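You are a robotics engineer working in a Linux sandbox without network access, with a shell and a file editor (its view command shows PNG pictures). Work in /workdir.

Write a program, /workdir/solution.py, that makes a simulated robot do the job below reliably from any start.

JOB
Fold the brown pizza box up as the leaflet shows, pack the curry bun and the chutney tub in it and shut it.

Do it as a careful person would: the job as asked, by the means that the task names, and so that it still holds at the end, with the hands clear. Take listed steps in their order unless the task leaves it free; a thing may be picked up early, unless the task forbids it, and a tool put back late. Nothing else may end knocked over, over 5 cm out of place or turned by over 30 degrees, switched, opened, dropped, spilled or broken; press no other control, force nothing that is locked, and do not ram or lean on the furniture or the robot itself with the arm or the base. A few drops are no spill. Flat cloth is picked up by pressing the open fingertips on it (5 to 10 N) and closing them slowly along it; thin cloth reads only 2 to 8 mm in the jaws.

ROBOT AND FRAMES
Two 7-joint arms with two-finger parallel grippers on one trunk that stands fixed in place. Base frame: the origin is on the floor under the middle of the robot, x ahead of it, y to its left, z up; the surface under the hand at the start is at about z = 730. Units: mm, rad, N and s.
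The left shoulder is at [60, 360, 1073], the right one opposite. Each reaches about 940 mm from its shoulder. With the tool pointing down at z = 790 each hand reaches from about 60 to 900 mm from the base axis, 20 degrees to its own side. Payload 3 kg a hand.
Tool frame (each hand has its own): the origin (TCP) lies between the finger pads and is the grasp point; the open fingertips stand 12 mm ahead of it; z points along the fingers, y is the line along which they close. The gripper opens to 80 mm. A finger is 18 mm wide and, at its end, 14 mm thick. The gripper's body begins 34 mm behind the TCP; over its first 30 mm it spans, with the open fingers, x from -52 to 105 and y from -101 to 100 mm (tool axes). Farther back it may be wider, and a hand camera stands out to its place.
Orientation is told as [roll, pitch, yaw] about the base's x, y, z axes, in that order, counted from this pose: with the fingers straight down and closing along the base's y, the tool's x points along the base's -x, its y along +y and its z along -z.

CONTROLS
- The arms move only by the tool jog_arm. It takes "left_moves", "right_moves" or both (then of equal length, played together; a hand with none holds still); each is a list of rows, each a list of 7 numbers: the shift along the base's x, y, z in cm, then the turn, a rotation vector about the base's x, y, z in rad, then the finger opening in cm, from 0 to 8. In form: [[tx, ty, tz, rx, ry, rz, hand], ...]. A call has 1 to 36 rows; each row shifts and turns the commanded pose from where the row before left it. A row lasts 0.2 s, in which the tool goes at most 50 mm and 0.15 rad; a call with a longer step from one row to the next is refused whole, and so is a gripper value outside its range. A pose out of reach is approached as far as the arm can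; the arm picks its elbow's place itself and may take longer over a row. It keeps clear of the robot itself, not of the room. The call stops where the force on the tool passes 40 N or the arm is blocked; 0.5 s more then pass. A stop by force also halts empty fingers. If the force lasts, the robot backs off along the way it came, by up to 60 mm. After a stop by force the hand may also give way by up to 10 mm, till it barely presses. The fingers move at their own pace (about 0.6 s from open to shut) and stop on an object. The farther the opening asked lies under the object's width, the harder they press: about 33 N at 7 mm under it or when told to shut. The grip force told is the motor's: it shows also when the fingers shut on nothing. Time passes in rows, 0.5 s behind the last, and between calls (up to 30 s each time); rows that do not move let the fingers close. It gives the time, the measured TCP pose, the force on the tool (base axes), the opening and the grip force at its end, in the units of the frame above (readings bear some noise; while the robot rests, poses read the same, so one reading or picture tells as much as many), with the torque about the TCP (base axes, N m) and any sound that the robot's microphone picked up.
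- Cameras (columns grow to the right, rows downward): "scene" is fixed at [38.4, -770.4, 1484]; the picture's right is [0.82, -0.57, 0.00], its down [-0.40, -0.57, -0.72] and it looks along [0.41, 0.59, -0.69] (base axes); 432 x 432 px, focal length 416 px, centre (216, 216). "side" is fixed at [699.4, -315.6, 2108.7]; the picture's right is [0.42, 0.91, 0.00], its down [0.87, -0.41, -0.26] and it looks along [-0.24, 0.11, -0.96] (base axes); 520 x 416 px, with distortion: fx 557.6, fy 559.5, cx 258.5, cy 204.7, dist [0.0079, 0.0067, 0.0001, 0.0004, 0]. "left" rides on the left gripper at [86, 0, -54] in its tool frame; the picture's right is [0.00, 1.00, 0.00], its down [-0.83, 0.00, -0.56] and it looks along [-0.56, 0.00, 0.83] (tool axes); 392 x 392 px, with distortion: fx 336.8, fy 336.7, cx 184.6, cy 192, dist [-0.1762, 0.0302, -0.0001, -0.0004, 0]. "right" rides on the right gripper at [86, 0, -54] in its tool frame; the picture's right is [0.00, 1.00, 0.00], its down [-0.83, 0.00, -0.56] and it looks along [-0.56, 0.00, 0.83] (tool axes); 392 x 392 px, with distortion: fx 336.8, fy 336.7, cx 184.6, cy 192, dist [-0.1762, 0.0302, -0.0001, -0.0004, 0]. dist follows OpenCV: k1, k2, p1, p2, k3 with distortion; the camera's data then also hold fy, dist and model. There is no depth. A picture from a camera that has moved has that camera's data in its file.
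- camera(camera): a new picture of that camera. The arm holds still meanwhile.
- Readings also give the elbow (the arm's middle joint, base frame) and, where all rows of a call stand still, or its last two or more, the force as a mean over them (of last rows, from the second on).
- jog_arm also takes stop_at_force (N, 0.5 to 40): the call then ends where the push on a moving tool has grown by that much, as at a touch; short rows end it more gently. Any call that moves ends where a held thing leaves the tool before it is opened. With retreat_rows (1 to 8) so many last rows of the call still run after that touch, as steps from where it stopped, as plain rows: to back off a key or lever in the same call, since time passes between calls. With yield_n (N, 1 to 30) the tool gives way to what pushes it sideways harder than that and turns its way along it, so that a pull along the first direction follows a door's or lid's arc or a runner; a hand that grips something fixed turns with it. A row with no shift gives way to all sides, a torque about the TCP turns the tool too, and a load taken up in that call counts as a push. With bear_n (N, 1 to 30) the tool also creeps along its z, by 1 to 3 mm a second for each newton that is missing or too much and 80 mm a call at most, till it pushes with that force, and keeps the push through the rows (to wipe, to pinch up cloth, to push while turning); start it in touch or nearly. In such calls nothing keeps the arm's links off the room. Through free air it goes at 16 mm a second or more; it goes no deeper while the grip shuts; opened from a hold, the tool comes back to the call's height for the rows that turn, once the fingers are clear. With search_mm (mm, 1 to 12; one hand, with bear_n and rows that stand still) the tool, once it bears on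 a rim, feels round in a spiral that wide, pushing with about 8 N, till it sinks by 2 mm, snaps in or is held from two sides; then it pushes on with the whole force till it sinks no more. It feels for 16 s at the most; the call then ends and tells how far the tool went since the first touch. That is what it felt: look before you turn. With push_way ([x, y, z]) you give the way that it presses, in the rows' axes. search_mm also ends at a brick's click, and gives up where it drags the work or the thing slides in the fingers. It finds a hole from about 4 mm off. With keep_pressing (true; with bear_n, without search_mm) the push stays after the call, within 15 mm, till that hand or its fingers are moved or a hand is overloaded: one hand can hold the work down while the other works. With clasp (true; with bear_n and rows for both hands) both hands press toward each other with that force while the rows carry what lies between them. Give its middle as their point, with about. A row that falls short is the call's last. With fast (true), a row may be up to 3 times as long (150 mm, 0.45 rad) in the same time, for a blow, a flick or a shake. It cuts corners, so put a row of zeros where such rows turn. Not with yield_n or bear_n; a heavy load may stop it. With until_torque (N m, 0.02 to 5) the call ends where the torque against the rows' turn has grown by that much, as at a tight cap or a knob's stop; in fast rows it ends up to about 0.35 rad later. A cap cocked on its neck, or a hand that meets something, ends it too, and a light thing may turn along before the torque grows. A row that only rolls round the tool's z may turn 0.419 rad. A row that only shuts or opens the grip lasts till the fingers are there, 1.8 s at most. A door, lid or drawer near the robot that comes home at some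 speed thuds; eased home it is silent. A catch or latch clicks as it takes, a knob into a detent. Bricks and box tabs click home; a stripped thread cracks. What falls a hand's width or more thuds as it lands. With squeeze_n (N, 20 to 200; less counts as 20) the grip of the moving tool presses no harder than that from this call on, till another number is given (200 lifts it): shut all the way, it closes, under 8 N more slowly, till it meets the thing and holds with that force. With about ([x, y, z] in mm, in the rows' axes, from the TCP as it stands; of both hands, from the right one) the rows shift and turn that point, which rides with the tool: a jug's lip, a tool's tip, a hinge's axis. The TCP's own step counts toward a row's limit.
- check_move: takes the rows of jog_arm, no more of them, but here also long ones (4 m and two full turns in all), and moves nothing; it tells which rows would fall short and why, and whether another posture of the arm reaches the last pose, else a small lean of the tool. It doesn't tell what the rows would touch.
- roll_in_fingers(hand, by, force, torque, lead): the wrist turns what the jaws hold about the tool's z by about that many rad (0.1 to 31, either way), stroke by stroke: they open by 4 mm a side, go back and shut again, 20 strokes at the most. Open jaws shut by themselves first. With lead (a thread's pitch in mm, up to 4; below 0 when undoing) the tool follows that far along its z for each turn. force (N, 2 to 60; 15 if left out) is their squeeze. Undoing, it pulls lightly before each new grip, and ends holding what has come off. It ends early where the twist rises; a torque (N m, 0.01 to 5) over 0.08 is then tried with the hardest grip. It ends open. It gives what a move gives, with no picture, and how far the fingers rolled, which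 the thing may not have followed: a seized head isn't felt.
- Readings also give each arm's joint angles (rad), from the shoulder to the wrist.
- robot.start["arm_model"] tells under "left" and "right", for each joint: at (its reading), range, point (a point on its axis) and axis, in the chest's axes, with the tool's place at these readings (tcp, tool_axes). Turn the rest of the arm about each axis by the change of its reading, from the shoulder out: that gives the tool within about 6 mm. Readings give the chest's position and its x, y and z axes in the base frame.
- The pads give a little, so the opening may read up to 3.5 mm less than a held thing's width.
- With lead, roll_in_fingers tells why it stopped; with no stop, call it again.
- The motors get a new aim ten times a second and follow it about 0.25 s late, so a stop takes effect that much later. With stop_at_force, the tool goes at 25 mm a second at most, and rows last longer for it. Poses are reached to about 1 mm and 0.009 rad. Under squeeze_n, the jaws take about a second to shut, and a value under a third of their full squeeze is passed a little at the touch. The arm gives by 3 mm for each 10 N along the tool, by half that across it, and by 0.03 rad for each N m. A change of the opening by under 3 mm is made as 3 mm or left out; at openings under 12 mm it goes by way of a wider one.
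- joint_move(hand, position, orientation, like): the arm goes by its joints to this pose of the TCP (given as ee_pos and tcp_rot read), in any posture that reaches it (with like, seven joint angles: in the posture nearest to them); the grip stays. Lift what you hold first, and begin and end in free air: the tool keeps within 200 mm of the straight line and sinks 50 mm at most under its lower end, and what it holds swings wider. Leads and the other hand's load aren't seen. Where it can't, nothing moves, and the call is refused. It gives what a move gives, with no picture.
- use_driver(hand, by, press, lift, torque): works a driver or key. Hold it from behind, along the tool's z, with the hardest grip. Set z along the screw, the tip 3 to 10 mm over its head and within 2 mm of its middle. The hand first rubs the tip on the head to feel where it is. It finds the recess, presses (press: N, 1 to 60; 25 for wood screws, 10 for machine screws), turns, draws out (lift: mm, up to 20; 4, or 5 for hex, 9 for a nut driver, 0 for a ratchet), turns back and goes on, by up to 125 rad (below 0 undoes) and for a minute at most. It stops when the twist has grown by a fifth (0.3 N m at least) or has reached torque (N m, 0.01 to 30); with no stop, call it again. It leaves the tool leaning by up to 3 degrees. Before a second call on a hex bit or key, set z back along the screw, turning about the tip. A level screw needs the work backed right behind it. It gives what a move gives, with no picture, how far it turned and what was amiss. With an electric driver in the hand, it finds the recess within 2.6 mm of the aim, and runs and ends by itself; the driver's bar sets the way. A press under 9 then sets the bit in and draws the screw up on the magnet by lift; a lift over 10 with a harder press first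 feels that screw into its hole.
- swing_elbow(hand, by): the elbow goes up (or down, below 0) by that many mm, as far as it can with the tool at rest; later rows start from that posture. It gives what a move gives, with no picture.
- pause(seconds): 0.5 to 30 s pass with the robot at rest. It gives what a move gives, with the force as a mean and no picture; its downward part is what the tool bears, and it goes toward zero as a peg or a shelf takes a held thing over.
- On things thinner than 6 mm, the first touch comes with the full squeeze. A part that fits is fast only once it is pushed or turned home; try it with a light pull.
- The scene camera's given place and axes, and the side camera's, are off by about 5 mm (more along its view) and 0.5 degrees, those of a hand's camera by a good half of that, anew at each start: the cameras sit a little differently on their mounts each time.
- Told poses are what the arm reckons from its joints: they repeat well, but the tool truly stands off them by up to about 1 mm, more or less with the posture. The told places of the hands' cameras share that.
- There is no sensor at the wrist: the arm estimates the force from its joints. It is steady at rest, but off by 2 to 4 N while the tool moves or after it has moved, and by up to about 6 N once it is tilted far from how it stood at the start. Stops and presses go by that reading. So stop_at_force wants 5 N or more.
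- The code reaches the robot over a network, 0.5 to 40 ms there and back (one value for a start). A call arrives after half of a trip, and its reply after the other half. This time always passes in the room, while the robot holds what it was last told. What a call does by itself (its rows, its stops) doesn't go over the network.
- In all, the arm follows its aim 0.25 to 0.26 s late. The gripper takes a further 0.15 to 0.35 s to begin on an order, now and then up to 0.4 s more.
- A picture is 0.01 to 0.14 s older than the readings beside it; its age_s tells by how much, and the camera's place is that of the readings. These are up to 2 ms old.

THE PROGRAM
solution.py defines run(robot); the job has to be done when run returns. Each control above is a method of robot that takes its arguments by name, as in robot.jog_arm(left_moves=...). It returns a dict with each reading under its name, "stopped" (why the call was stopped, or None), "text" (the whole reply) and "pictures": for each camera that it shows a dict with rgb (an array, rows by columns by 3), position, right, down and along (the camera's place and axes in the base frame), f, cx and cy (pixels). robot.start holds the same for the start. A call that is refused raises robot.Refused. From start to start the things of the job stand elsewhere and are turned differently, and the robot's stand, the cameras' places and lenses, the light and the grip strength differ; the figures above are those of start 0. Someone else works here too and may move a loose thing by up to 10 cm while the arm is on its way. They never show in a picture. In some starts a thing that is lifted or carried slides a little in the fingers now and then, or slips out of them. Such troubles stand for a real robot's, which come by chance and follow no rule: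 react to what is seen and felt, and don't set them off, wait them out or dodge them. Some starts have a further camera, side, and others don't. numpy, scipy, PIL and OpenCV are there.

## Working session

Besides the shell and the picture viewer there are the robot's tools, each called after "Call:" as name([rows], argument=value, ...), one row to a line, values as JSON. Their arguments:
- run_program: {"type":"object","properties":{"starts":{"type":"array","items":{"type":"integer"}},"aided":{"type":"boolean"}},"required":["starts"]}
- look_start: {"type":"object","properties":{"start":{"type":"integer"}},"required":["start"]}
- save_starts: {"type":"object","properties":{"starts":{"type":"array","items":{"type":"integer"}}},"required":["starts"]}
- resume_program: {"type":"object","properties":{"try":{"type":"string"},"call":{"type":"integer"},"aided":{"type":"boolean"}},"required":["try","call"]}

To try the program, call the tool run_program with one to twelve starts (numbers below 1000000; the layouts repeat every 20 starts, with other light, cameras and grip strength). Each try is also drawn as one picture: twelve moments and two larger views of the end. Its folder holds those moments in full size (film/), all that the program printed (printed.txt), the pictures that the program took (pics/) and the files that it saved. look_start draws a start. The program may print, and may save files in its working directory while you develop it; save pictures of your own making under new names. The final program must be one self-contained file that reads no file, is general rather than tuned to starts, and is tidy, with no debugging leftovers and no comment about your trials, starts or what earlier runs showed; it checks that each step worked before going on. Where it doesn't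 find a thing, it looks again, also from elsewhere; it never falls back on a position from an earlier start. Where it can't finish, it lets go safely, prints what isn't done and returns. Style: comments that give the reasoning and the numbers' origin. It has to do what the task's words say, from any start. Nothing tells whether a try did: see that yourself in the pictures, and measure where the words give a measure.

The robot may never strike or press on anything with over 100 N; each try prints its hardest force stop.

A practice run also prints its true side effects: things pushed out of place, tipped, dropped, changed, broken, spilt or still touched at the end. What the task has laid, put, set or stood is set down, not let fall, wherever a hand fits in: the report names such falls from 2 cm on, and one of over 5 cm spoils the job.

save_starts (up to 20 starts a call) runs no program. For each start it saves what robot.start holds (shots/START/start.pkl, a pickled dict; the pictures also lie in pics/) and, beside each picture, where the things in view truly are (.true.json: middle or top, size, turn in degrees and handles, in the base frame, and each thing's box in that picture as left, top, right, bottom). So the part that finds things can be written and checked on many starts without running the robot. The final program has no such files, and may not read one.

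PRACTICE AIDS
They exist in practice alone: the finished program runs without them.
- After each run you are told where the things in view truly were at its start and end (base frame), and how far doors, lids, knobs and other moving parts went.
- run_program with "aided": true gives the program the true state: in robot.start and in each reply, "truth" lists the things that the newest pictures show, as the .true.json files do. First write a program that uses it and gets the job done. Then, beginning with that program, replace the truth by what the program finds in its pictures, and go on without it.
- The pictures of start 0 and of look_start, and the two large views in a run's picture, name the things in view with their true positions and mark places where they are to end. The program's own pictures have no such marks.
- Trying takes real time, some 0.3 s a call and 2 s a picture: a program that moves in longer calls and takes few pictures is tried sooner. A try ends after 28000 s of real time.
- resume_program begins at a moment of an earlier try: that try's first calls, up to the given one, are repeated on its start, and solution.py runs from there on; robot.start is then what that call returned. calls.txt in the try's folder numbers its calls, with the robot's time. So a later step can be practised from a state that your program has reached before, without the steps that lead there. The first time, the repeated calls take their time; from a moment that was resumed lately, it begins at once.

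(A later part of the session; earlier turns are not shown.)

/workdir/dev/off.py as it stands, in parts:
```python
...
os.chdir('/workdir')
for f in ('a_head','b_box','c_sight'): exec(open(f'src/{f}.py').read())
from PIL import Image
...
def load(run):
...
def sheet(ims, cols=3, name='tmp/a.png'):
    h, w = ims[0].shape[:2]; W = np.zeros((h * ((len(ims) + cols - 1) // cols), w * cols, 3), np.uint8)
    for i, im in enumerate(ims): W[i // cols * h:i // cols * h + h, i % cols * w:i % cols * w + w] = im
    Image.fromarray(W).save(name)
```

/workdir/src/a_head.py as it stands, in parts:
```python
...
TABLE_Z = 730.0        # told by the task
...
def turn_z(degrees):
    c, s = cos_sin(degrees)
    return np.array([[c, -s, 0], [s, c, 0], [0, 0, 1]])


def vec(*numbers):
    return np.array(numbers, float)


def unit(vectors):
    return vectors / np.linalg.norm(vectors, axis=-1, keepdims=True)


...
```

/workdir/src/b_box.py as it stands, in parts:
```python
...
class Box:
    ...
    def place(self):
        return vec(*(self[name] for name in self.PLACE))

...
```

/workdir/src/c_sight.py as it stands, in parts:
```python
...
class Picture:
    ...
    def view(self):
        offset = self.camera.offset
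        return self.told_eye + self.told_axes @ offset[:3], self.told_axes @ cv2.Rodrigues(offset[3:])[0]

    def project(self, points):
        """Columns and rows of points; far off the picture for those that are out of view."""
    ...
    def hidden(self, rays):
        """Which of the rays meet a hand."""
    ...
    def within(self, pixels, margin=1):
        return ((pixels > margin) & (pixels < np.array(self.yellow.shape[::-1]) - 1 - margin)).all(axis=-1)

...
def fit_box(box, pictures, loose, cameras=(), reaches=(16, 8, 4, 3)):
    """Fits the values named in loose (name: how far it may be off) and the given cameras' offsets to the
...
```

```bash
cd /workdir; cat dev/lib1.py dev/lib2.py; cat tmp/t2.py; ls runs | tail -20; ls runs/056*
```

```text
import numpy as np, cv2, math, pickle
from scipy.spatial.transform import Rotation as Rot
R0 = np.diag([-1.0, 1.0, -1.0])
def rotv(v): return Rot.from_rotvec(np.asarray(v, float)).as_matrix()
def rz(d): return rotv([0, 0, math.radians(d)])
def rx(d): return rotv([math.radians(d), 0, 0])
def ry(d): return rotv([0, math.radians(d), 0])
def unit(v):
    v = np.asarray(v, float); return v / np.linalg.norm(v)
def tool_R(rpy): return Rot.from_euler('xyz', rpy).as_matrix() @ R0
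LOG = open('log.txt', 'w', buffering=1)
def log(*a): print(*a, file=LOG)
np.set_printoptions(precision=1, suppress=True, linewidth=200)
SHORT = {'left side':'Ls','right side':'Rs','left front ear':'Lfe','right front ear':'Rfe','left back ear':'Lbe','right back ear':'Rbe','front wall':'fw','wall top':'wt','inner wall':'iw','back wall':'bw','lid':'lid','left lid wing':'Lw','right lid wing':'Rw','lid flap':'fl'}
class Rig:
    def __init__(s, robot):
        s.r = robot; s.last = robot.start; s.n = 0
        s.cmd = {}; s.grip = {}
        for h in ('left', 'right'):
            s.cmd[h] = s.pose(h); s.grip[h] = min(80, robot.start[h + '_opening'])
        s.O = np.zeros(3); s.B = np.eye(3)
        if 'arm_model' in robot.start: s.arm = {h: Arm(robot.start, h) for h in ('left', 'right')}
    def pose(s, h):
        return np.array(s.last[h + '_ee_pos'], float), tool_R(s.last[h + '_tcp_rot'])
    def force(s, h): return s.B.T @ np.array(s.last[h + '_contact_force'])
    def tip(s, h):
        p, R = s.pose(h); return s.B.T @ (p + 12 * R[:, 2] - s.O)
    def truth(s):
        return {t['name']: t for t in s.last.get('truth', [])}
    def frame(s):
        b = s.truth()['brown pizza box']
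        s.O = np.array([b['centre'][0], b['centre'][1], 730.3]); s.B = rz(b['yaw'] + 180)
    def show(s, tag, hs=('left', 'right')):
        T = s.truth(); out = f'[{s.n}] {tag}:'
        for h in hs: out += f' {h[0].upper()}{s.tip(h)} F{s.force(h)}'
        b = T.get('brown pizza box')
        if b:
            d = s.B.T @ (np.array(b['centre']) - s.O); dy = (b['yaw'] + 180 - math.degrees(math.atan2(s.B[1, 0], s.B[0, 0])) + 180) % 360 - 180
            if np.abs(d[:2]).max() > 1.5 or d[2] > 2 or abs(dy) > 0.6 or b['tilt']: out += f" box{d} {dy:.0f}/{b['tilt']}"
        seen = s.__dict__.setdefault('seen', {})
        for k, v in SHORT.items():
            t = T.get('brown pizza box ' + k)
            if t and abs(t['now'] - seen.get(v, 0)) > 1.2: seen[v] = t['now']; out += f" {v}={t['now']:.0f}"
        if s.last['stopped']: out += ' STOP ' + s.last['stopped'][:70]
        for l in s.last.get('text', '').split('\n'):
            if l and not l.startswith(('left', 'right', 'chest', 'time', 'stop')): out += ' | ' + l[:80]
        log(out)
    def cam(s, c):
        s.n += 1
        r = s.r.camera(camera=c)
        if 'truth' in r: s.last['truth'] = r['truth']
        return r['pictures'][c]
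    def rows(s, h, way, step, turn):
        p0, Ra = s.cmd[h]; out = []
        for p, R, g in way:
            rv = Rot.from_matrix(R @ Ra.T).as_rotvec()
            n = int(max(1, math.ceil(np.linalg.norm(p - p0) / step), math.ceil(np.linalg.norm(rv) / turn)))
            out += [[float(v) for v in list((p - p0) / n / 10) + list(rv / n) + [g / 10]]] * n
            p0, Ra = p, R
        return out
    def play(s, rows, **kw):
        n = max(len(r) for r in rows.values())
        for h in rows: rows[h] = rows[h] + [[0.0] * 6 + [rows[h][-1][6]]] * (n - len(rows[h]))
        for i in range(0, n, 36):
            s.n += 1
            s.last = s.r.jog_arm(**{h + '_moves': r[i:i + 36] for h, r in rows.items()}, **kw)
            for h, r in rows.items():
                p, R = s.cmd[h]
                for row in r[i:i + 36]:
                    p = p + 10 * np.array(row[:3]); R = rotv(row[3:6]) @ R; s.grip[h] = row[6] * 10
                s.cmd[h] = (p, R)
                short = [k for k in s.last if k.startswith(h) and 'out of reach' in k]
                if short: log('!! short', h, s.last[short[0]][:150]); s.show('at'); raise Fail('short')
                if s.last['stopped'] or short: s.cmd[h] = s.pose(h)
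            if s.last['stopped']:
                for h in s.cmd: s.cmd[h] = s.pose(h)
                if 'stop_at_force' not in kw: s.show('at'); raise Fail('stop')
                break
        return s.last
    def way(s, h, pts, R=None, grip=None):
        """pts: fingertip middles in the box frame; R in the box frame."""
        g = s.grip[h] if grip is None else grip
        out = []
        for q in pts:
            Rq = R
            if len(q) == 2: q, Rq = q
            Rw = s.cmd[h][1] if Rq is None else s.B @ Rq
            out.append((s.O + s.B @ np.array(q, float) - 12 * Rw[:, 2], Rw, g))
        return out
    def go(s, h, pts, R=None, grip=None, step=40, turn=0.13, **kw):
        return s.play({h: s.rows(h, s.way(h, pts, R, grip), step, turn)}, **kw)
    def by(s, h, d, step=40, grip=None, rest=0, **kw):
        p, R = s.cmd[h]; g = s.grip[h] if grip is None else grip
        return s.play({h: s.rows(h, [(p + s.B @ np.array(d, float), R, g)] * (1 + rest), step, 0.13)}, **kw)
    def ctip(s, h):
        p, R = s.cmd[h]; return s.B.T @ (p + 12 * R[:, 2] - s.O)
RR = rz(90) @ R0; RL = rz(-90) @ R0
def cs(a): return math.cos(math.radians(a)), math.sin(math.radians(a))
def save(g, name):
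    pickle.dump({k: v for k, v in g.__dict__.items() if k not in ('r', 'last', 'arm')} | {'stage': name}, open(f'state_{name}.pkl', 'wb')); log('-- saved', name, g.n)
class Fail(Exception): pass
def staged(robot, stages, until=None):
    g = Rig(robot); on = STATE is None
    if STATE: g.__dict__.update(STATE); g.arm = {h: Arm(g.model, h) for h in ('left', 'right')}
    else: g.model = {'arm_model': robot.start['arm_model']}
    for f in stages:
        if on:
            try: f(g)
            except Fail as e: log('FAIL', f.__name__, e); break
            save(g, f.__name__)
            if f.__name__ == until: break
        elif f.__name__ == STATE['stage']: on = True
    return g
def now(g, k):
    n = {v: a for a, v in SHORT.items()}[k]; return g.truth()['brown pizza box ' + n]['now']
def lag(g, h):
    return g.tip(h) - g.ctip(h)
class Arm:
    def __init__(s, start, h):
        m = start['arm_model'][h]; s.h = h; s.sg = 1 if h == 'left' else -1
        s.at = np.array(m['at']); s.rng = np.array(m['range']); s.pt = np.array(m['point']) + [0, 0, 1073.]
        s.ax = np.array([unit(a) for a in m['axis']]); s.tcp = np.array(m['tcp']) + [0, 0, 1073.]; s.R = np.array(m['tool_axes']).T
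    def fk(s, q):
        R = np.eye(3); t = np.zeros(3); P = []; A = []
        for i in range(7):
            P.append(R @ s.pt[i] + t); A.append(R @ s.ax[i])
            Ri = rotv(s.ax[i] * (q[i] - s.at[i])); t = t + R @ (s.pt[i] - Ri @ s.pt[i]); R = R @ Ri
        return R @ s.tcp + t, R @ s.R, np.array(P), np.array(A)
    def swivel(s, q):
        P = s.fk(q)[2]; n = unit(P[5] - P[0]); up = unit(np.array([0, 0, 1.]) - n * n[2]); out = np.cross(up, n) * s.sg
        e = P[3] - P[0]; return math.degrees(math.atan2(e @ out, e @ up))
    def ik(s, p, R, sw, q0):
        from scipy.optimize import least_squares
        def res(q):
            pp, RR_, _, _ = s.fk(q)
            return np.r_[pp - p, 300 * Rot.from_matrix(RR_ @ R.T).as_rotvec(), 2 * (s.swivel(q) - sw)]
        r = least_squares(res, np.clip(q0, s.rng[:, 0] + .06, s.rng[:, 1] - .06), bounds=(s.rng[:, 0] + .05, s.rng[:, 1] - .05))
        return r.x, np.abs(r.fun).max()
def rpy(R): return [float(v) for v in Rot.from_matrix(R @ R0.T).as_euler('xyz')]
def posture(g, h, q, R, sw):
    (p, Rw, _), = g.way(h, [q], R)
    like, err = g.arm[h].ik(p, Rw, sw, np.array(g.last[h + '_joint angles']))
    g.n += 1; g.last = g.r.joint_move(hand=h, position=[float(v) for v in p], orientation=rpy(Rw), like=[float(v) for v in like])
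    g.cmd[h] = (p, Rw)
    log('posture', h, np.round(like, 2).tolist(), 'err %.1f' % err, g.last[h + '_joint angles'], g.last['stopped'])
def sw(g): return ' '.join('%s sw %.0f %s' % (h, g.arm[h].swivel(g.last[h + '_joint angles']), g.last[h + '_joint angles']) for h in g.arm)
def air(g, h, pts, R=None, grip=None, **kw):
    """a move that ends in free air: afterwards the tracked aim is set to the measured pose"""
    g.go(h, pts, R, grip, **kw)
    d = g.pose(h)[0] - g.cmd[h][0]
    if np.abs(d).max() > 1.2: log('   resync', h, d)
    g.cmd[h] = g.pose(h)
exec(open('/workdir/dev/off.py').read())
names=list(PANELS); data=[]
def true_place(d):
    b=d['box']; A=[];B=[]
    for k,v in TN.items():
        t=d['T'].get('brown pizza box '+k)
    return b.place
for run in ('053_start13','053_start19','054_start6','054_start19','054_start10'):
    S, cams = load(run)
    b,q = fit_box(S[0]['box'], [d['P'] for d in S[:6]], dict(x=20,y=20,yaw=5), list(cams.values()), reaches=(16,8,4,3))
    groups=[(b,S[:6])]
    if run.startswith('054'):
        G=[d for d in S[6:] if np.abs(d['box'].place-S[-1]['box'].place).max()<0.5][:5]
        groups.append((fit_box(G[0]['box'],[d['P'] for d in G],dict(x=9,y=9,yaw=3))[0],G))
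    data.append((cams,groups))
keys={}; obs=[]
for r,(cams,groups) in enumerate(data):
  for gi,(b,G) in enumerate(groups):
    for d in G:
        o=Outline(b,d['P'],4); f=o.found
        if f.sum()<10: continue
        idx=[];fr=[];sc=[]
        F=b.frames(); P0=o.points(b); q0=d['P'].project(P0)
        for i in np.where(f)[0]:
            n=names[o.owners[i]]; p=PANELS[n]; e=np.argmin(np.abs(p.normals@o.own_points[i,:2]-p.limits))
            a,c=p.corners[e],p.corners[(e+1)%len(p.corners)]; t=np.linalg.norm(o.own_points[i,:2]-a)/np.linalg.norm(c-a)
            nn=n if isinstance(n,str) else (n[0],)+n[2:]
            if isinstance(n,str) and e==3: e,t=1,1-t
            if isinstance(n,str) and e==2: t=.5
            idx.append(keys.setdefault((nn,e),len(keys))); fr.append(t)
            sc.append((d['P'].project(P0[i]+F[n][0][:,:2]@p.normals[e])-q0[i])@o.normals[i])
        obs.append((r,gi,o,np.array(idx),np.array(fr),np.array(sc)))
K=len(keys); x0=[np.zeros(2*K+4)]; slots={}; n=2*K+4
for r,(cams,groups) in enumerate(data):
    slots[r]=n; x0+= [cams[LEFT].offset*[1,1,1,300,300,300],cams[RIGHT].offset*[1,1,1,300,300,300]]; n+=12
    for gi,(b,G) in enumerate(groups): slots[r,gi]=n; x0.append(b.place); n+=3
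x0=np.concatenate(x0)
def res(x):
    out=[x[:2*K]/2, x[2*K:2*K+4]/[1,FZ,FZ,FZ]]
    for r,(cams,groups) in enumerate(data):
        s=slots[r]; cams[LEFT].offset=x[s:s+6]/[1,1,1,300,300,300]; cams[RIGHT].offset=x[s+6:s+12]/[1,1,1,300,300,300]; out.append(x[s:s+12]/([3,3,3,1.5,1.5,1.5]*2))
        for gi,(b,G) in enumerate(groups): out.append((x[slots[r,gi]:slots[r,gi]+3]-G[0]['box'].place)/0.4)
    for r,gi,o,idx,fr,sc in obs:
        b=Box(zip(Box.PLACE,x[slots[r,gi]:slots[r,gi]+3]))
        m=((o.picture.project(o.points(b)+[0,0,x[2*K+1]])+x[2*K+2:2*K+4]-o.targets)*o.normals).sum(1)[o.found]+sc*(x[2*idx]*(1-fr)+x[2*idx+1]*fr)+x[2*K]
        out.append(m/(1+m**2)**.4)
    return np.concatenate(out)
FZ=1
r=least_squares(res,x0,max_nfev=12); x=r.x
print('bias px, dz, centre',x[2*K:2*K+4],'rms',np.sqrt(np.mean(r.fun**2)))
for (nn,e),i in sorted(keys.items(),key=str):
    p=PANELS[nn if isinstance(nn,str) else (nn[0],1)+nn[1:]]
    print(nn,e,p.corners[e],p.corners[(e+1)%len(p.corners)],x[2*i:2*i+2],sum((o[3]==i).sum() for o in obs))
for r_,(cams,groups) in enumerate(data):
    print(x[slots[r_]:slots[r_]+12]*([1,1,1,.19,.19,.19]*2),[x[slots[r_,gi]:slots[r_,gi]+3]-G[0]['box'].place for gi,(b,G) in enumerate(groups)])
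042_start4
043_start4
044_start4
045_start4
046_start4
047_start4
048_start4
049_start4
050_start4
051_start4
052_start4
053_start10
053_start13
053_start19
054_start10
054_start19
054_start6
055_start4
056_start15
056_start5
runs/056_start15:
calls.txt
film
film.png
log.txt
pics
printed.txt
shots.pkl
solution.py

runs/056_start5:
calls.txt
film
film.png
log.txt
pics
printed.txt
shots.pkl
solution.py
```

View /workdir/start0/pics/000_scene.png

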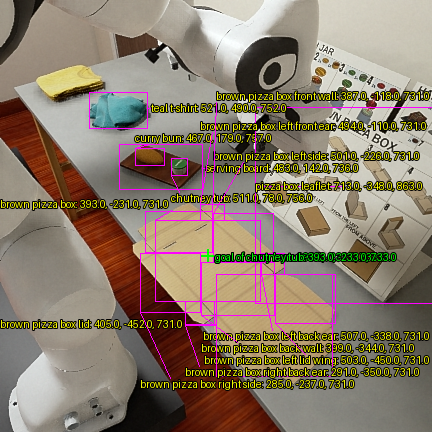

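```bash
cd /workdir; cat dev/x2.py; cat > tmp/t4.py <<'E'
exec(open('/workdir/dev/off.py').read())
ims=[]
for run in ('054_start6','054_start10','054_start19','055_start4','056_start15','056_start5'):
    S,c=load(run); print(run,len(S),[(d['n'],d['cam'][0]) for d in S])
    sel=[d for d in S if d['cam']=='left'][-8:]
    for d in (sel[0],sel[1],sel[2],sel[-4],sel[-3]): ims.append(cv2.resize(np.clip(d['P'].rgb,0,255).astype(np.uint8),(280,280),interpolation=cv2.INTER_AREA))
    print(S[-1]['T']['curry bun'],S[-1]['T']['chutney tub'])
sheet(ims,5)
E
python3 tmp/t4.py
```

```text
def run(robot):
    spy = Spy(robot); H = spy.hands = Hands(spy)
    try: body(spy, H)
    except Failed as e: log('FAILED', e)
    spy.dump()
def tb(spy):
    b = spy.truth['brown pizza box']; return np.array([*b['centre'][:2], (b['yaw'] + 360) % 360 - 180.])
def body(spy, H):
    H.take_posture(RIGHT, (470, -480, 200), ACROSS[RIGHT]); H.take_posture(LEFT, (470, 60, 200), ACROSS[LEFT])
    spy.camera(camera='left'); H.set_frame(*tb(spy)); H.go(LEFT, (0, 0, 100), tool=ACROSS[LEFT])
    for i, (G, F, step, tilt) in enumerate(((80, 6, 5, 0), (80, 6, 20, 0), (80, 15, 5, 0), (80, 15, 20, 0), (80, 3, 10, 0), (80, 25, 10, 0), (0, 6, 10, 0), (0, 12, 10, 0), (80, 8, 10, 20), (80, 8, 10, 20), (80, 8, 1.5, 0))):
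        sg = 1 if i % 2 else -1
        p = tb(spy); H.set_frame(*p); T = turn_x(tilt) @ ACROSS[LEFT]; w0 = 9 * math.sin(math.radians(tilt))
        H.fly(LEFT, (0, -25 * sg, 14), tool=T, step=30, grip=G)
        H.go(LEFT, (0, -25 * sg, 4 + w0), (0, -25 * sg, 3 + w0 - F / 2.2), step=2.5)
        try: H.shift(LEFT, 0, 50 * sg, 0, step=step, bear_n=F)
        except Failed as e: log(e)
        H.aim[LEFT] = H.pose(LEFT); H.shift(LEFT, 0, 0, 20)
        log('=== G F step tilt', G, F, step, tilt, sg, 'moved', H.axes.T[:2, :2] @ (tb(spy) - p)[:2])
    H.shift(LEFT, 0, 0, 100, grip=80)
    b = spy.truth['curry bun']; yaw = (b['yaw'] + 90 + 135) % 180 - 135
    H.set_frame(*b['centre'][:2], yaw)
    H.fly(LEFT, (20, 0, 160), tool=DOWN); spy.camera(camera='left')
    H.fly(LEFT, (0, 0, 70)); spy.camera(camera='left')
    H.go(LEFT, (0, 0, 16), step=15, grip=70); H.jaws(LEFT, 56)
    for g in (50, 47, 44, 41, 38):
        H.jaws(LEFT, g, rows=5); log('asked', g, H.opening(LEFT), H.reading['left_grip_force'])
        if H.reading['left_grip_force'] > 3.5: break
    H.shift(LEFT, 0, 0, 12, step=6); spy.camera(camera='left'); log(H.opening(LEFT), H.reading['left_grip_force'], spy.truth['curry bun'])
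    H.shift(LEFT, 0, 0, 20, step=10);  H.shift(LEFT, 80, 0, 0, step=25); H.shift(LEFT, -80, 0, 0, step=25); H.shift(LEFT, 0, 0, -20, step=10); log(spy.truth['curry bun'])
    H.shift(LEFT, 0, 0, -12, step=3)
    try: H.jaws(LEFT, 64)
    except Failed as e: log(e)
    H.shift(LEFT, 0, 0, 100); spy.camera(camera='left')
    b = spy.truth['chutney tub']; H.set_frame(*b['centre'][:2], yaw)
    H.fly(LEFT, (20, 0, 140), grip=80); spy.camera(camera='left'); H.fly(LEFT, (0, 0, 70)); spy.camera(camera='left')
    H.go(LEFT, (0, 0, 16), step=15, grip=70); H.jaws(LEFT, 54)
    for g in (47, 44):
        H.jaws(LEFT, g, rows=5, squeeze_n=20); log('asked', g, H.opening(LEFT), H.reading['left_grip_force'])
        if H.reading['left_grip_force'] > 3.5: break
    H.shift(LEFT, 0, 0, 12, step=6); spy.camera(camera='left'); log(spy.truth['chutney tub']); H.shift(LEFT, 0, 0, -12, step=3)
    try: H.jaws(LEFT, 70)
    except Failed as e: log(e)
    H.shift(LEFT, 0, 0, 100); spy.camera(camera='left')
054_start6 15 [(2, 'l'), (3, 'r'), (5, 'l'), (6, 'r'), (9, 'l'), (10, 'r'), (18, 'l'), (24, 'l'), (26, 'l'), (27, 'r'), (29, 'l'), (30, 'r'), (33, 'l'), (35, 'l'), (37, 'l')]
{'name': 'curry bun', 'centre': [608.0, 188.0, 757.0], 'size': [52.0, 101.0, 30.0], 'yaw': 1.0, 'tilt': 0, 'foot_top_z': [742.0, 772.0]} {'name': 'chutney tub', 'centre': [610.0, 78.0, 756.0], 'size': [47.0, 47.0, 29.0], 'yaw': 1.0, 'tilt': 0, 'foot_top_z': [742.0, 771.0]}
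054_start10 15 [(2, 'l'), (3, 'r'), (5, 'l'), (6, 'r'), (9, 'l'), (10, 'r'), (16, 'l'), (21, 'l'), (23, 'l'), (24, 'r'), (26, 'l'), (27, 'r'), (30, 'l'), (32, 'l'), (34, 'l')]
{'name': 'curry bun', 'centre': [443.0, 68.0, 757.0], 'size': [52.0, 101.0, 30.0], 'yaw': -122.0, 'tilt': 0, 'foot_top_z': [742.0, 772.0]} {'name': 'chutney tub', 'centre': [349.0, 126.0, 756.0], 'size': [47.0, 47.0, 29.0], 'yaw': -122.0, 'tilt': 0, 'foot_top_z': [742.0, 771.0]}
054_start19 15 [(2, 'l'), (3, 'r'), (5, 'l'), (6, 'r'), (9, 'l'), (10, 'r'), (17, 'l'), (23, 'l'), (25, 'l'), (26, 'r'), (28, 'l'), (29, 'r'), (32, 'l'), (34, 'l'), (36, 'l')]
{'name': 'curry bun', 'centre': [518.0, 104.0, 757.0], 'size': [52.0, 101.0, 30.0], 'yaw': -110.0, 'tilt': 0, 'foot_top_z': [742.0, 772.0]} {'name': 'chutney tub', 'centre': [414.0, 142.0, 756.0], 'size': [47.0, 47.0, 29.0], 'yaw': -110.0, 'tilt': 0, 'foot_top_z': [742.0, 771.0]}
055_start4 3 [(3, 'l'), (51, 'l'), (53, 'l')]Traceback (most recent call last):
  File "/workdir/tmp/t4.py", line 6, in <module>
    for d in (sel[0],sel[1],sel[2],sel[-4],sel[-3]): ims.append(cv2.resize(np.clip(d['P'].rgb,0,255).astype(np.uint8),(280,280),interpolation=cv2.INTER_AREA))
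                                   ~~~^^^^
IndexError: list index out of range
```

View /workdir/tmp/a.png

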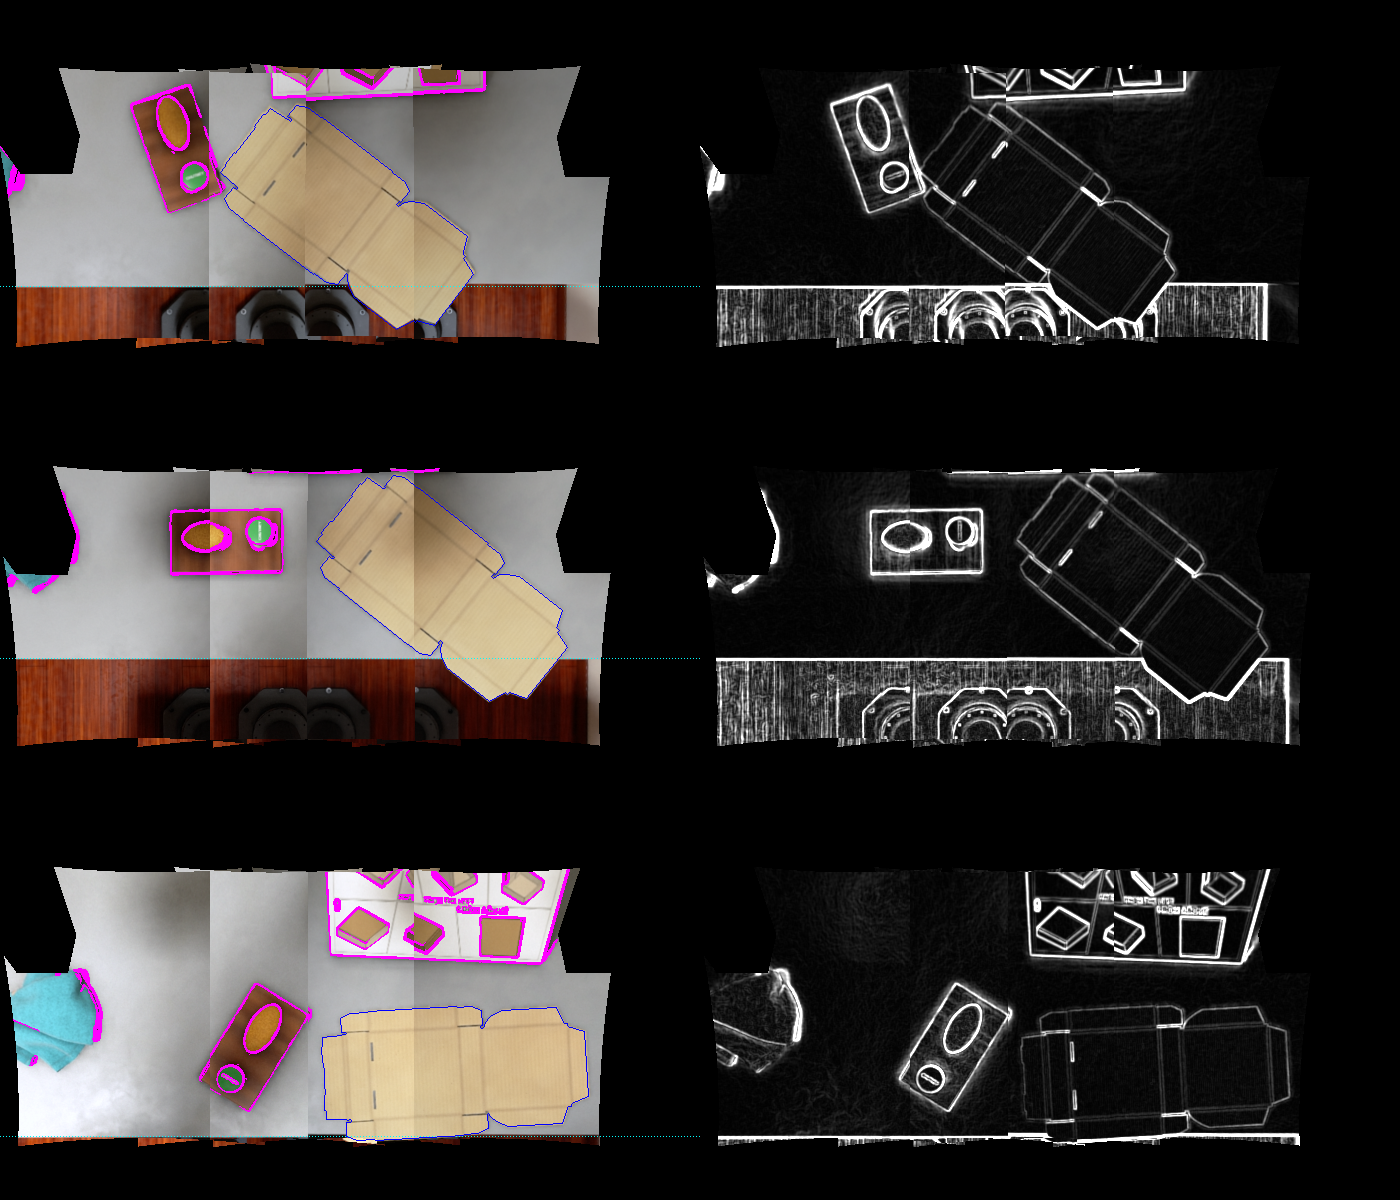

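```bash
cd /workdir; cat > tmp/t4.py <<'E'
exec(open('/workdir/dev/off.py').read())
ims=[]
for run,k in (('054_start6',-3),('054_start10',-3),('054_start19',-3),('055_start4',-2),('056_start15',1),('056_start5',1)):
    S,c=load(run); print(run,len(S),[(d['n'],d['cam'][0]) for d in S])
    for d in S[k:]: ims.append(cv2.resize(np.clip(d['P'].rgb,0,255).astype(np.uint8),(280,280),interpolation=cv2.INTER_AREA))
sheet(ims,6)
import json
for s in range(20):
    T={t['name']:t for f in glob.glob(f'shots/{s}/pics/*.true.json') for t in (lambda j: j if isinstance(j,list) else j.get('things',[]))(json.load(open(f)))}
    if 'curry bun' in T:
        b,t=T['curry bun'],T['chutney tub']; d=np.array(t['centre'][:2])-b['centre'][:2]; print(s,b['centre'],b['size'],b['yaw'],t['centre'],t['size'],turn_z(-b['yaw'])[:2,:2]@d)
E
python3 tmp/t4.py
```

```text
054_start6 15 [(2, 'l'), (3, 'r'), (5, 'l'), (6, 'r'), (9, 'l'), (10, 'r'), (18, 'l'), (24, 'l'), (26, 'l'), (27, 'r'), (29, 'l'), (30, 'r'), (33, 'l'), (35, 'l'), (37, 'l')]
054_start10 15 [(2, 'l'), (3, 'r'), (5, 'l'), (6, 'r'), (9, 'l'), (10, 'r'), (16, 'l'), (21, 'l'), (23, 'l'), (24, 'r'), (26, 'l'), (27, 'r'), (30, 'l'), (32, 'l'), (34, 'l')]
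054_start19 15 [(2, 'l'), (3, 'r'), (5, 'l'), (6, 'r'), (9, 'l'), (10, 'r'), (17, 'l'), (23, 'l'), (25, 'l'), (26, 'r'), (28, 'l'), (29, 'r'), (32, 'l'), (34, 'l'), (36, 'l')]
055_start4 3 [(3, 'l'), (51, 'l'), (53, 'l')]
056_start15 9 [(3, 'l'), (5, 'l'), (7, 'l'), (13, 'l'), (21, 'l'), (23, 'l'), (25, 'l'), (31, 'l'), (35, 'l')]
056_start5 9 [(3, 'l'), (5, 'l'), (7, 'l'), (14, 'l'), (22, 'l'), (24, 'l'), (26, 'l'), (32, 'l'), (36, 'l')]
0 [467.0, 179.0, 757.0] [52.0, 101.0, 30.0] 24.0 [511.0, 78.0, 756.0] [47.0, 47.0, 29.0] [  -0.88 -110.16]
1 [594.0, 300.0, 757.0] [52.0, 101.0, 30.0] -68.0 [492.0, 258.0, 756.0] [47.0, 47.0, 29.0] [   0.73 -110.31]
2 [438.0, 183.0, 757.0] [52.0, 101.0, 30.0] 120.0 [532.0, 239.0, 756.0] [47.0, 47.0, 29.0] [   1.5  -109.41]
3 [407.0, 176.0, 757.0] [52.0, 101.0, 30.0] 140.0 [478.0, 260.0, 757.0] [47.0, 47.0, 29.0] [  -0.39 -109.99]
4 [603.0, 105.0, 757.0] [52.0, 101.0, 30.0] 141.0 [672.0, 191.0, 756.0] [47.0, 47.0, 29.0] [   0.5  -110.26]
5 [394.0, 92.0, 757.0] [52.0, 101.0, 30.0] 144.0 [459.0, 181.0, 757.0] [47.0, 47.0, 29.0] [  -0.27 -110.21]
6 [608.0, 188.0, 757.0] [52.0, 101.0, 30.0] 1.0 [610.0, 78.0, 756.0] [47.0, 47.0, 29.0] [   0.08 -110.02]
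7 [511.0, 248.0, 757.0] [52.0, 101.0, 30.0] 77.0 [618.0, 224.0, 756.0] [47.0, 47.0, 29.0] [   0.68 -109.66]
8 [442.0, 110.0, 757.0] [52.0, 101.0, 30.0] 104.0 [549.0, 136.0, 756.0] [47.0, 47.0, 29.0] [  -0.66 -110.11]
9 [523.0, 164.0, 757.0] [52.0, 101.0, 30.0] -74.0 [418.0, 134.0, 756.0] [47.0, 47.0, 29.0] [  -0.1 -109.2]
10 [443.0, 68.0, 757.0] [52.0, 101.0, 30.0] -122.0 [349.0, 126.0, 756.0] [47.0, 47.0, 29.0] [   0.63 -110.45]
11 [510.0, 194.0, 757.0] [52.0, 101.0, 30.0] -77.0 [403.0, 170.0, 756.0] [47.0, 47.0, 29.0] [  -0.68 -109.66]
12 [390.0, 137.0, 757.0] [52.0, 101.0, 30.0] 112.0 [492.0, 179.0, 756.0] [47.0, 47.0, 29.0] [   0.73 -110.31]
13 [637.0, 252.0, 757.0] [52.0, 101.0, 30.0] -70.0 [533.0, 215.0, 756.0] [47.0, 47.0, 29.0] [  -0.8  -110.38]
14 [456.0, 122.0, 757.0] [52.0, 101.0, 30.0] 44.0 [532.0, 42.0, 757.0] [47.0, 47.0, 29.0] [  -0.9  -110.34]
15 [332.0, 136.0, 757.0] [52.0, 101.0, 30.0] 101.0 [440.0, 156.0, 756.0] [47.0, 47.0, 29.0] [  -0.97 -109.83]
16 [513.0, 169.0, 757.0] [52.0, 101.0, 30.0] -58.0 [420.0, 110.0, 757.0] [47.0, 47.0, 29.0] [   0.75 -110.13]
17 [526.0, 108.0, 757.0] [52.0, 101.0, 30.0] 145.0 [590.0, 198.0, 756.0] [47.0, 47.0, 29.0] [  -0.8  -110.43]
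18 [452.0, 289.0, 757.0] [52.0, 101.0, 30.0] 120.0 [547.0, 345.0, 757.0] [47.0, 47.0, 29.0] [   1.   -110.27]
19 [518.0, 104.0, 757.0] [52.0, 101.0, 30.0] -110.0 [414.0, 142.0, 756.0] [47.0, 47.0, 29.0] [  -0.14 -110.72]
```

View /workdir/tmp/a.png

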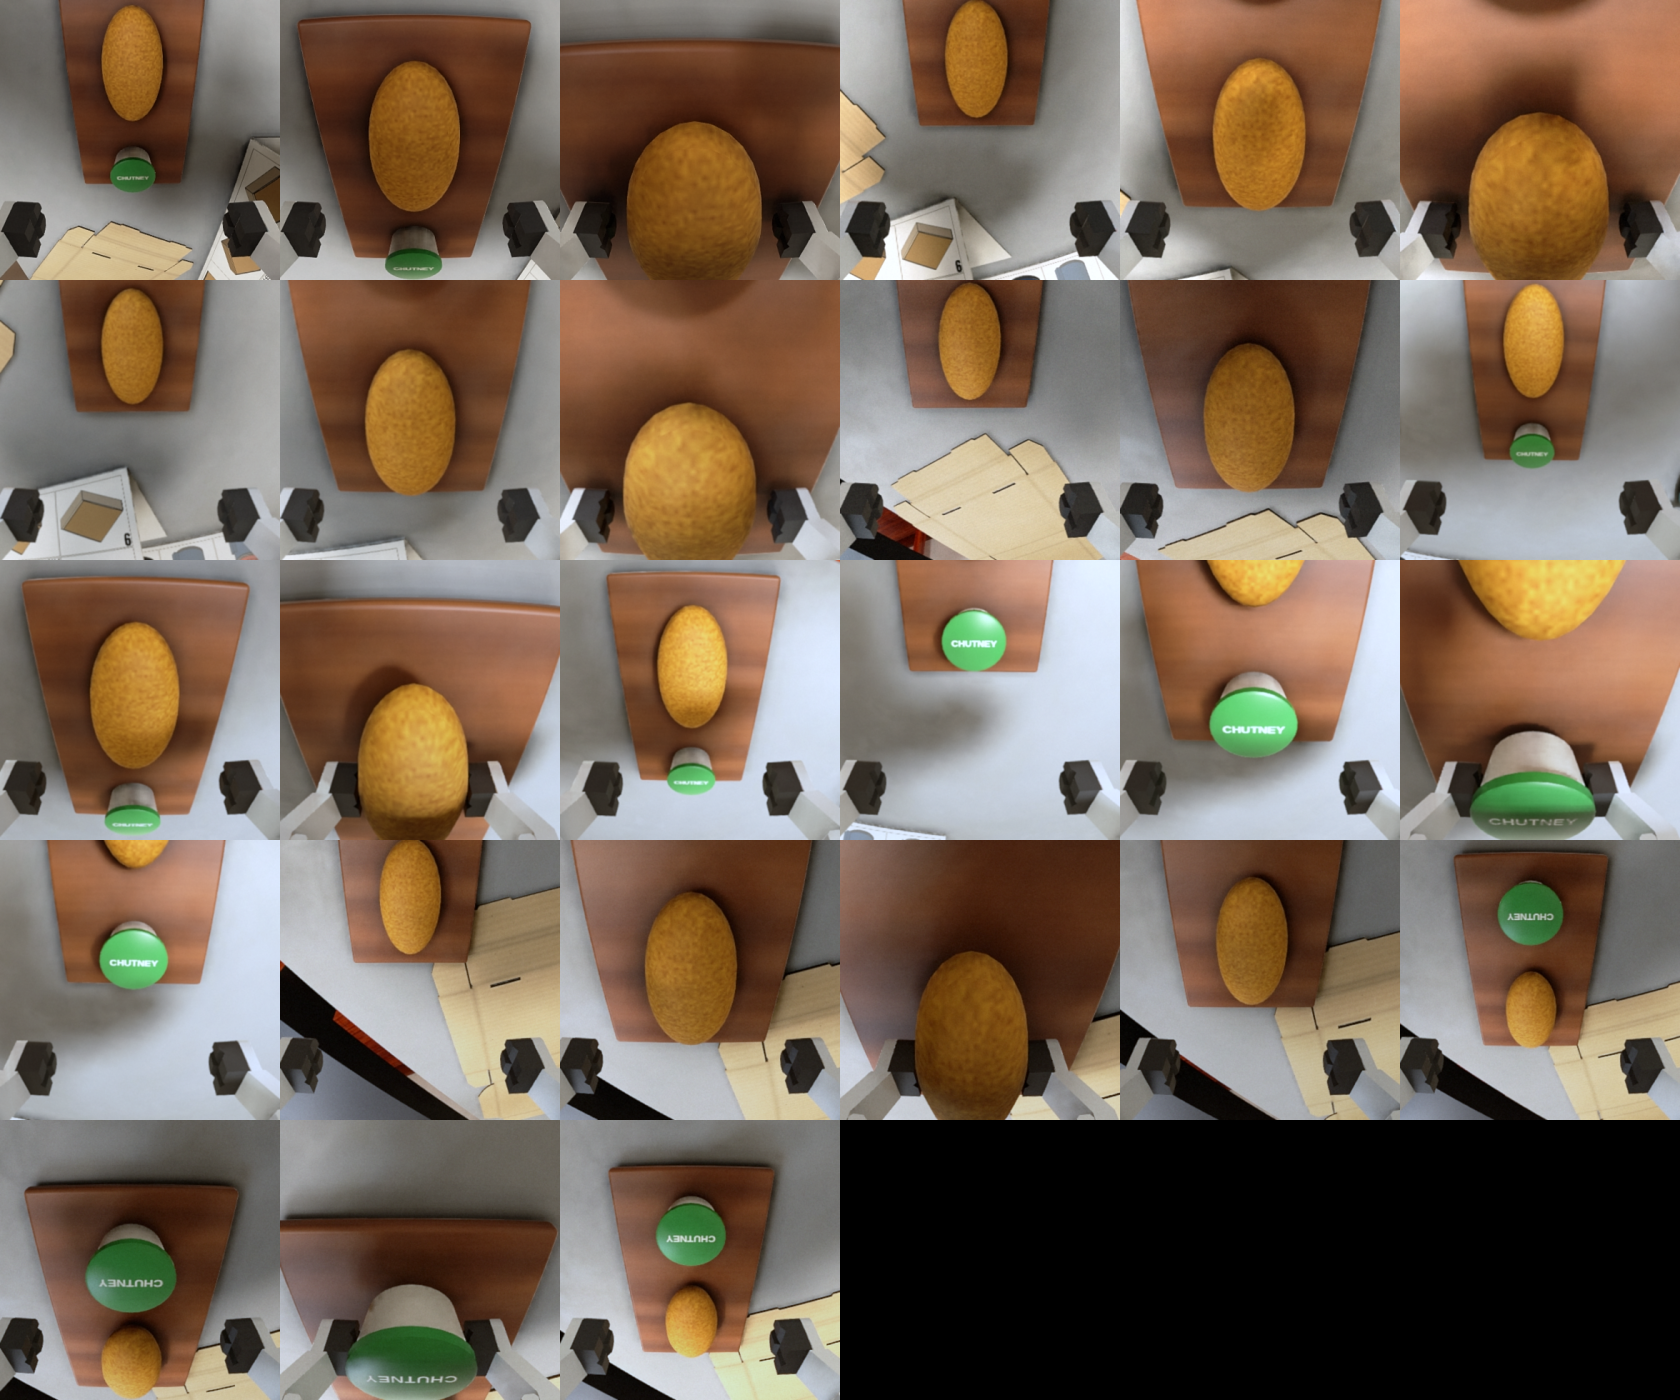

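```bash
cd /workdir; cat > src/c_things.py <<'E'


# ------------------------------------------------------------------------------- the bun and the tub

def bun_coloured(rgb):
    """The crust has hardly any blue; board and card have over half as much as green, the floor little green."""
    red, green, blue = np.moveaxis(rgb, -1, 0)
    return (blue < 0.47 * green) & (green > 0.52 * red) & (green < 0.92 * red) & (green > 30)


def lid_coloured(rgb):
    red, green, blue = np.moveaxis(rgb, -1, 0)
    return (green > 1.15 * red + 5) & (green > 1.12 * blue + 5)


class Thing:
    """A thing to pack. Its coloured part is close to an ellipsoid with the given half axes (the first one
    the longest), whose middle stands that high over the thing's foot."""

    def __init__(self, name, coloured, half_axes, middle):
        self.name, self.coloured, self.half_axes, self.middle = name, coloured, vec(*half_axes), middle

    def find(self, picture):
        """Foot (x, y, height over the table) and yaw of the patch that has the thing's shape, or None."""
        mask = self.coloured(cv2.GaussianBlur(picture.rgb, (0, 0), 1.0)).astype(np.uint8)
        mask = cv2.morphologyEx(mask, cv2.MORPH_OPEN, np.ones((3, 3)))
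        fits = []
        for contour in cv2.findContours(mask, cv2.RETR_EXTERNAL, cv2.CHAIN_APPROX_NONE)[0]:
            if cv2.contourArea(contour) > 250:
                rays = picture.rays(contour[:, 0])
                own = picture.within(contour[:, 0], 2) & ~picture.hidden(rays)
                if own.mean() > 0.75:
                    fits.append(self._fit(picture.view()[0], rays[own]))
        fits = [(miss, place) for miss, place in fits if miss < 0.04 and -25 < place[2] < 40]
        return min(fits, key=lambda fit: fit[0])[1] if fits else None

    def _fit(self, eye, rays):
        """Squeezed so that the ellipsoid is a ball of radius 1, each ray of the outline grazes it."""
        def misses(place):
            squeeze = turn_z(place[3]) / self.half_axes
            to_middle = (place[:3] + (0, 0, TABLE_Z + self.middle) - eye) @ squeeze
            return np.linalg.norm(np.cross(unit(rays @ squeeze), to_middle), axis=1) - 1

        spots = eye[:2] + rays[:, :2] * (TABLE_Z + self.middle - eye[2]) / np.minimum(rays[:, 2:], -0.1)
        longest = np.linalg.eigh(np.cov(spots.T))[1][:, 1]
        guess = vec(*spots.mean(axis=0), 0, math.degrees(math.atan2(longest[1], longest[0])))
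        fit = least_squares(misses, guess, loss='cauchy', f_scale=0.03, max_nfev=30)
        return np.median(np.abs(fit.fun)), fit.x


BUN = Thing('curry bun', bun_coloured, (50.5, 26, 15), 15)
TUB = Thing('chutney tub', lid_coloured, (23.5, 23.5, 4), 27)
E
sed -i "s/('a_head','b_box','c_sight')/('a_head','b_box','c_sight','c_things')/" dev/off.py
cat > tmp/t5.py <<'E'
exec(open('/workdir/dev/off.py').read())
ims=[]
for run in ('053_start13','054_start6','054_start10','054_start19','055_start4','056_start15','056_start5'):
    S,c=load(run)
    if run[:3] in ('053','054'): fit_box(S[0]['box'], [d['P'] for d in S[:6]], dict(x=20,y=20,yaw=5), list(c.values()))
    for d in S:
        out=''
        for th in (BUN,TUB):
            p=th.find(d['P']); t=d['T'].get(th.name)
            if t is None: continue
            tr=vec(*t['centre'][:2],t['foot_top_z'][0]-730,t['yaw']+90)
            vis=d['P'].within(d['P'].project(vec(*t['centre'])),10)
            if p is not None:
                e=p-tr; e[3]=(e[3]+90)%180-90 if th is BUN else 0; e[:2]=turn_z(-tr[3])[:2,:2]@e[:2]; out+=f' {th.name[-3:]} {np.round(e,1)}'
            elif vis: out+=f' {th.name[-3:]} MISSED'
        if out: print(run,d['n'],d['cam'][0],'h %.0f'%(d['P'].view()[0][2]-730),out)
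        if 'MISSED' in out or len(ims)<4:
            im=np.clip(d['P'].rgb,0,255).astype(np.uint8).copy(); b=cv2.GaussianBlur(d['P'].rgb,(0,0),1.)
            for th,col in ((BUN,(0,0,255)),(TUB,(255,0,255))): cv2.drawContours(im,cv2.findContours(th.coloured(b).astype(np.uint8),cv2.RETR_LIST,cv2.CHAIN_APPROX_NONE)[0],-1,col,1)
            ims.append(cv2.resize(im,(330,330)))
sheet(ims[:25],5)
E
python3 tmp/t5.py
```

```text
053_start13 2 l h 411  bun [-13.4  10.7  22.9  -2.4] tub [ 0.7  1.  -2.3  0. ]
053_start13 5 l h 411  bun MISSED tub MISSED
053_start13 10 r h 243  tub MISSED
054_start6 2 l h 413  bun [-0.5  0.4  0.5  1.3] tub MISSED
054_start6 3 r h 416  tub MISSED
054_start6 5 l h 412  bun [  0.   -7.2 -17.2   1.3] tub [-1.5  0.5 -0.3  0. ]
054_start6 9 l h 264  tub MISSED
054_start6 10 r h 267  tub MISSED
054_start6 33 l h 221  bun [-2.1 -1.  -4.6 -0.4] tub [ 1.9 -1.   1.8  0. ]
054_start6 35 l h 134  bun [-1.2 -1.3 -1.8  0.1] tub [ 4.3 -1.4  0.7  0. ]
054_start6 37 l h 79  bun [-1.5 -1.  -4.   0.1]
054_start10 2 l h 412  tub [0.3 0.4 0.6 0. ]
054_start10 3 r h 415  bun [ 1.3 -0.4  0.2 -0.5] tub [ 1.2 -0.5  2.4  0. ]
054_start10 5 l h 412  bun [-1.9 -1.8 10.3  0.7] tub [ 0.1 -0.1 -1.8  0. ]
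054_start10 9 l h 265  bun [ 2.5 -2.3 -2.7 -0.3] tub MISSED
054_start10 10 r h 266  bun MISSED
054_start10 30 l h 222  bun [ 0.9 -0.4 -0.2 -0.2]
054_start10 32 l h 135  bun MISSED
054_start10 34 l h 80  bun [ 1.7  0.5 -2.1  0.6]
054_start19 2 l h 417  bun MISSED tub [ 0.9  1.2 -0.1  0. ]
054_start19 3 r h 418  bun MISSED tub MISSED
054_start19 5 l h 417  bun [-0.3 -1.   6.6 -0.1] tub [ 1.9  2.7 -1.7  0. ]
054_start19 9 l h 268  bun [-1.6  1.6  7.1 -0.6]
054_start19 32 l h 226  bun [-1.   1.7  4.2 -0.3]
054_start19 34 l h 138  bun MISSED
054_start19 36 l h 85  bun [ 2.   2.3 -2.2  1.2]
055_start4 3 l h 266  bun MISSED
055_start4 51 l h 223  bun [-0.6 -1.3 -6.5  0.5]
055_start4 53 l h 136  bun [-0.4 -1.  -3.8  0.4]
056_start15 5 l h 226  bun [-0.7  0.7 -3.8  0.5] tub [4.  0.1 1.  0. ]
056_start15 7 l h 136  bun [ 1.   0.7 -1.6 -0.2] tub [11.3  0.1  2.7  0. ]
056_start15 13 l h 93  bun MISSED
056_start15 21 l h 180  bun [-0.4  1.  -1.4  0.6] tub [7.4 0.1 2.9 0. ]
056_start15 23 l h 205  tub [ 0.4  0.6 -0.7  0. ]
056_start15 25 l h 135  tub [2.6 0.2 1.  0. ]
056_start15 31 l h 93  tub MISSED
056_start15 35 l h 181  tub [1.7 1.  0.9 0. ]
056_start5 3 l h 265  bun [ -5.6  -6.1 -10.2   0.5]
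056_start5 5 l h 226  bun [-7.  -2.  -7.7  0.7]
056_start5 7 l h 136  bun [-6.1 -1.8 -4.3  0.7]
056_start5 14 l h 92  bun MISSED
056_start5 22 l h 179  bun [-5.7 -1.6 -6.2  0.7]
056_start5 24 l h 205  bun [ -1.6  -0.9 -13.3   2.5] tub [-6.7 -2.7 -1.3  0. ]
056_start5 26 l h 135  bun [  2.6  -0.5 -11.3   2.1] tub MISSED
056_start5 32 l h 92  tub MISSED
056_start5 36 l h 181  bun [  0.5  -0.7 -13.3   2.5] tub [-7.  -2.7 -0.5  0. ]
```

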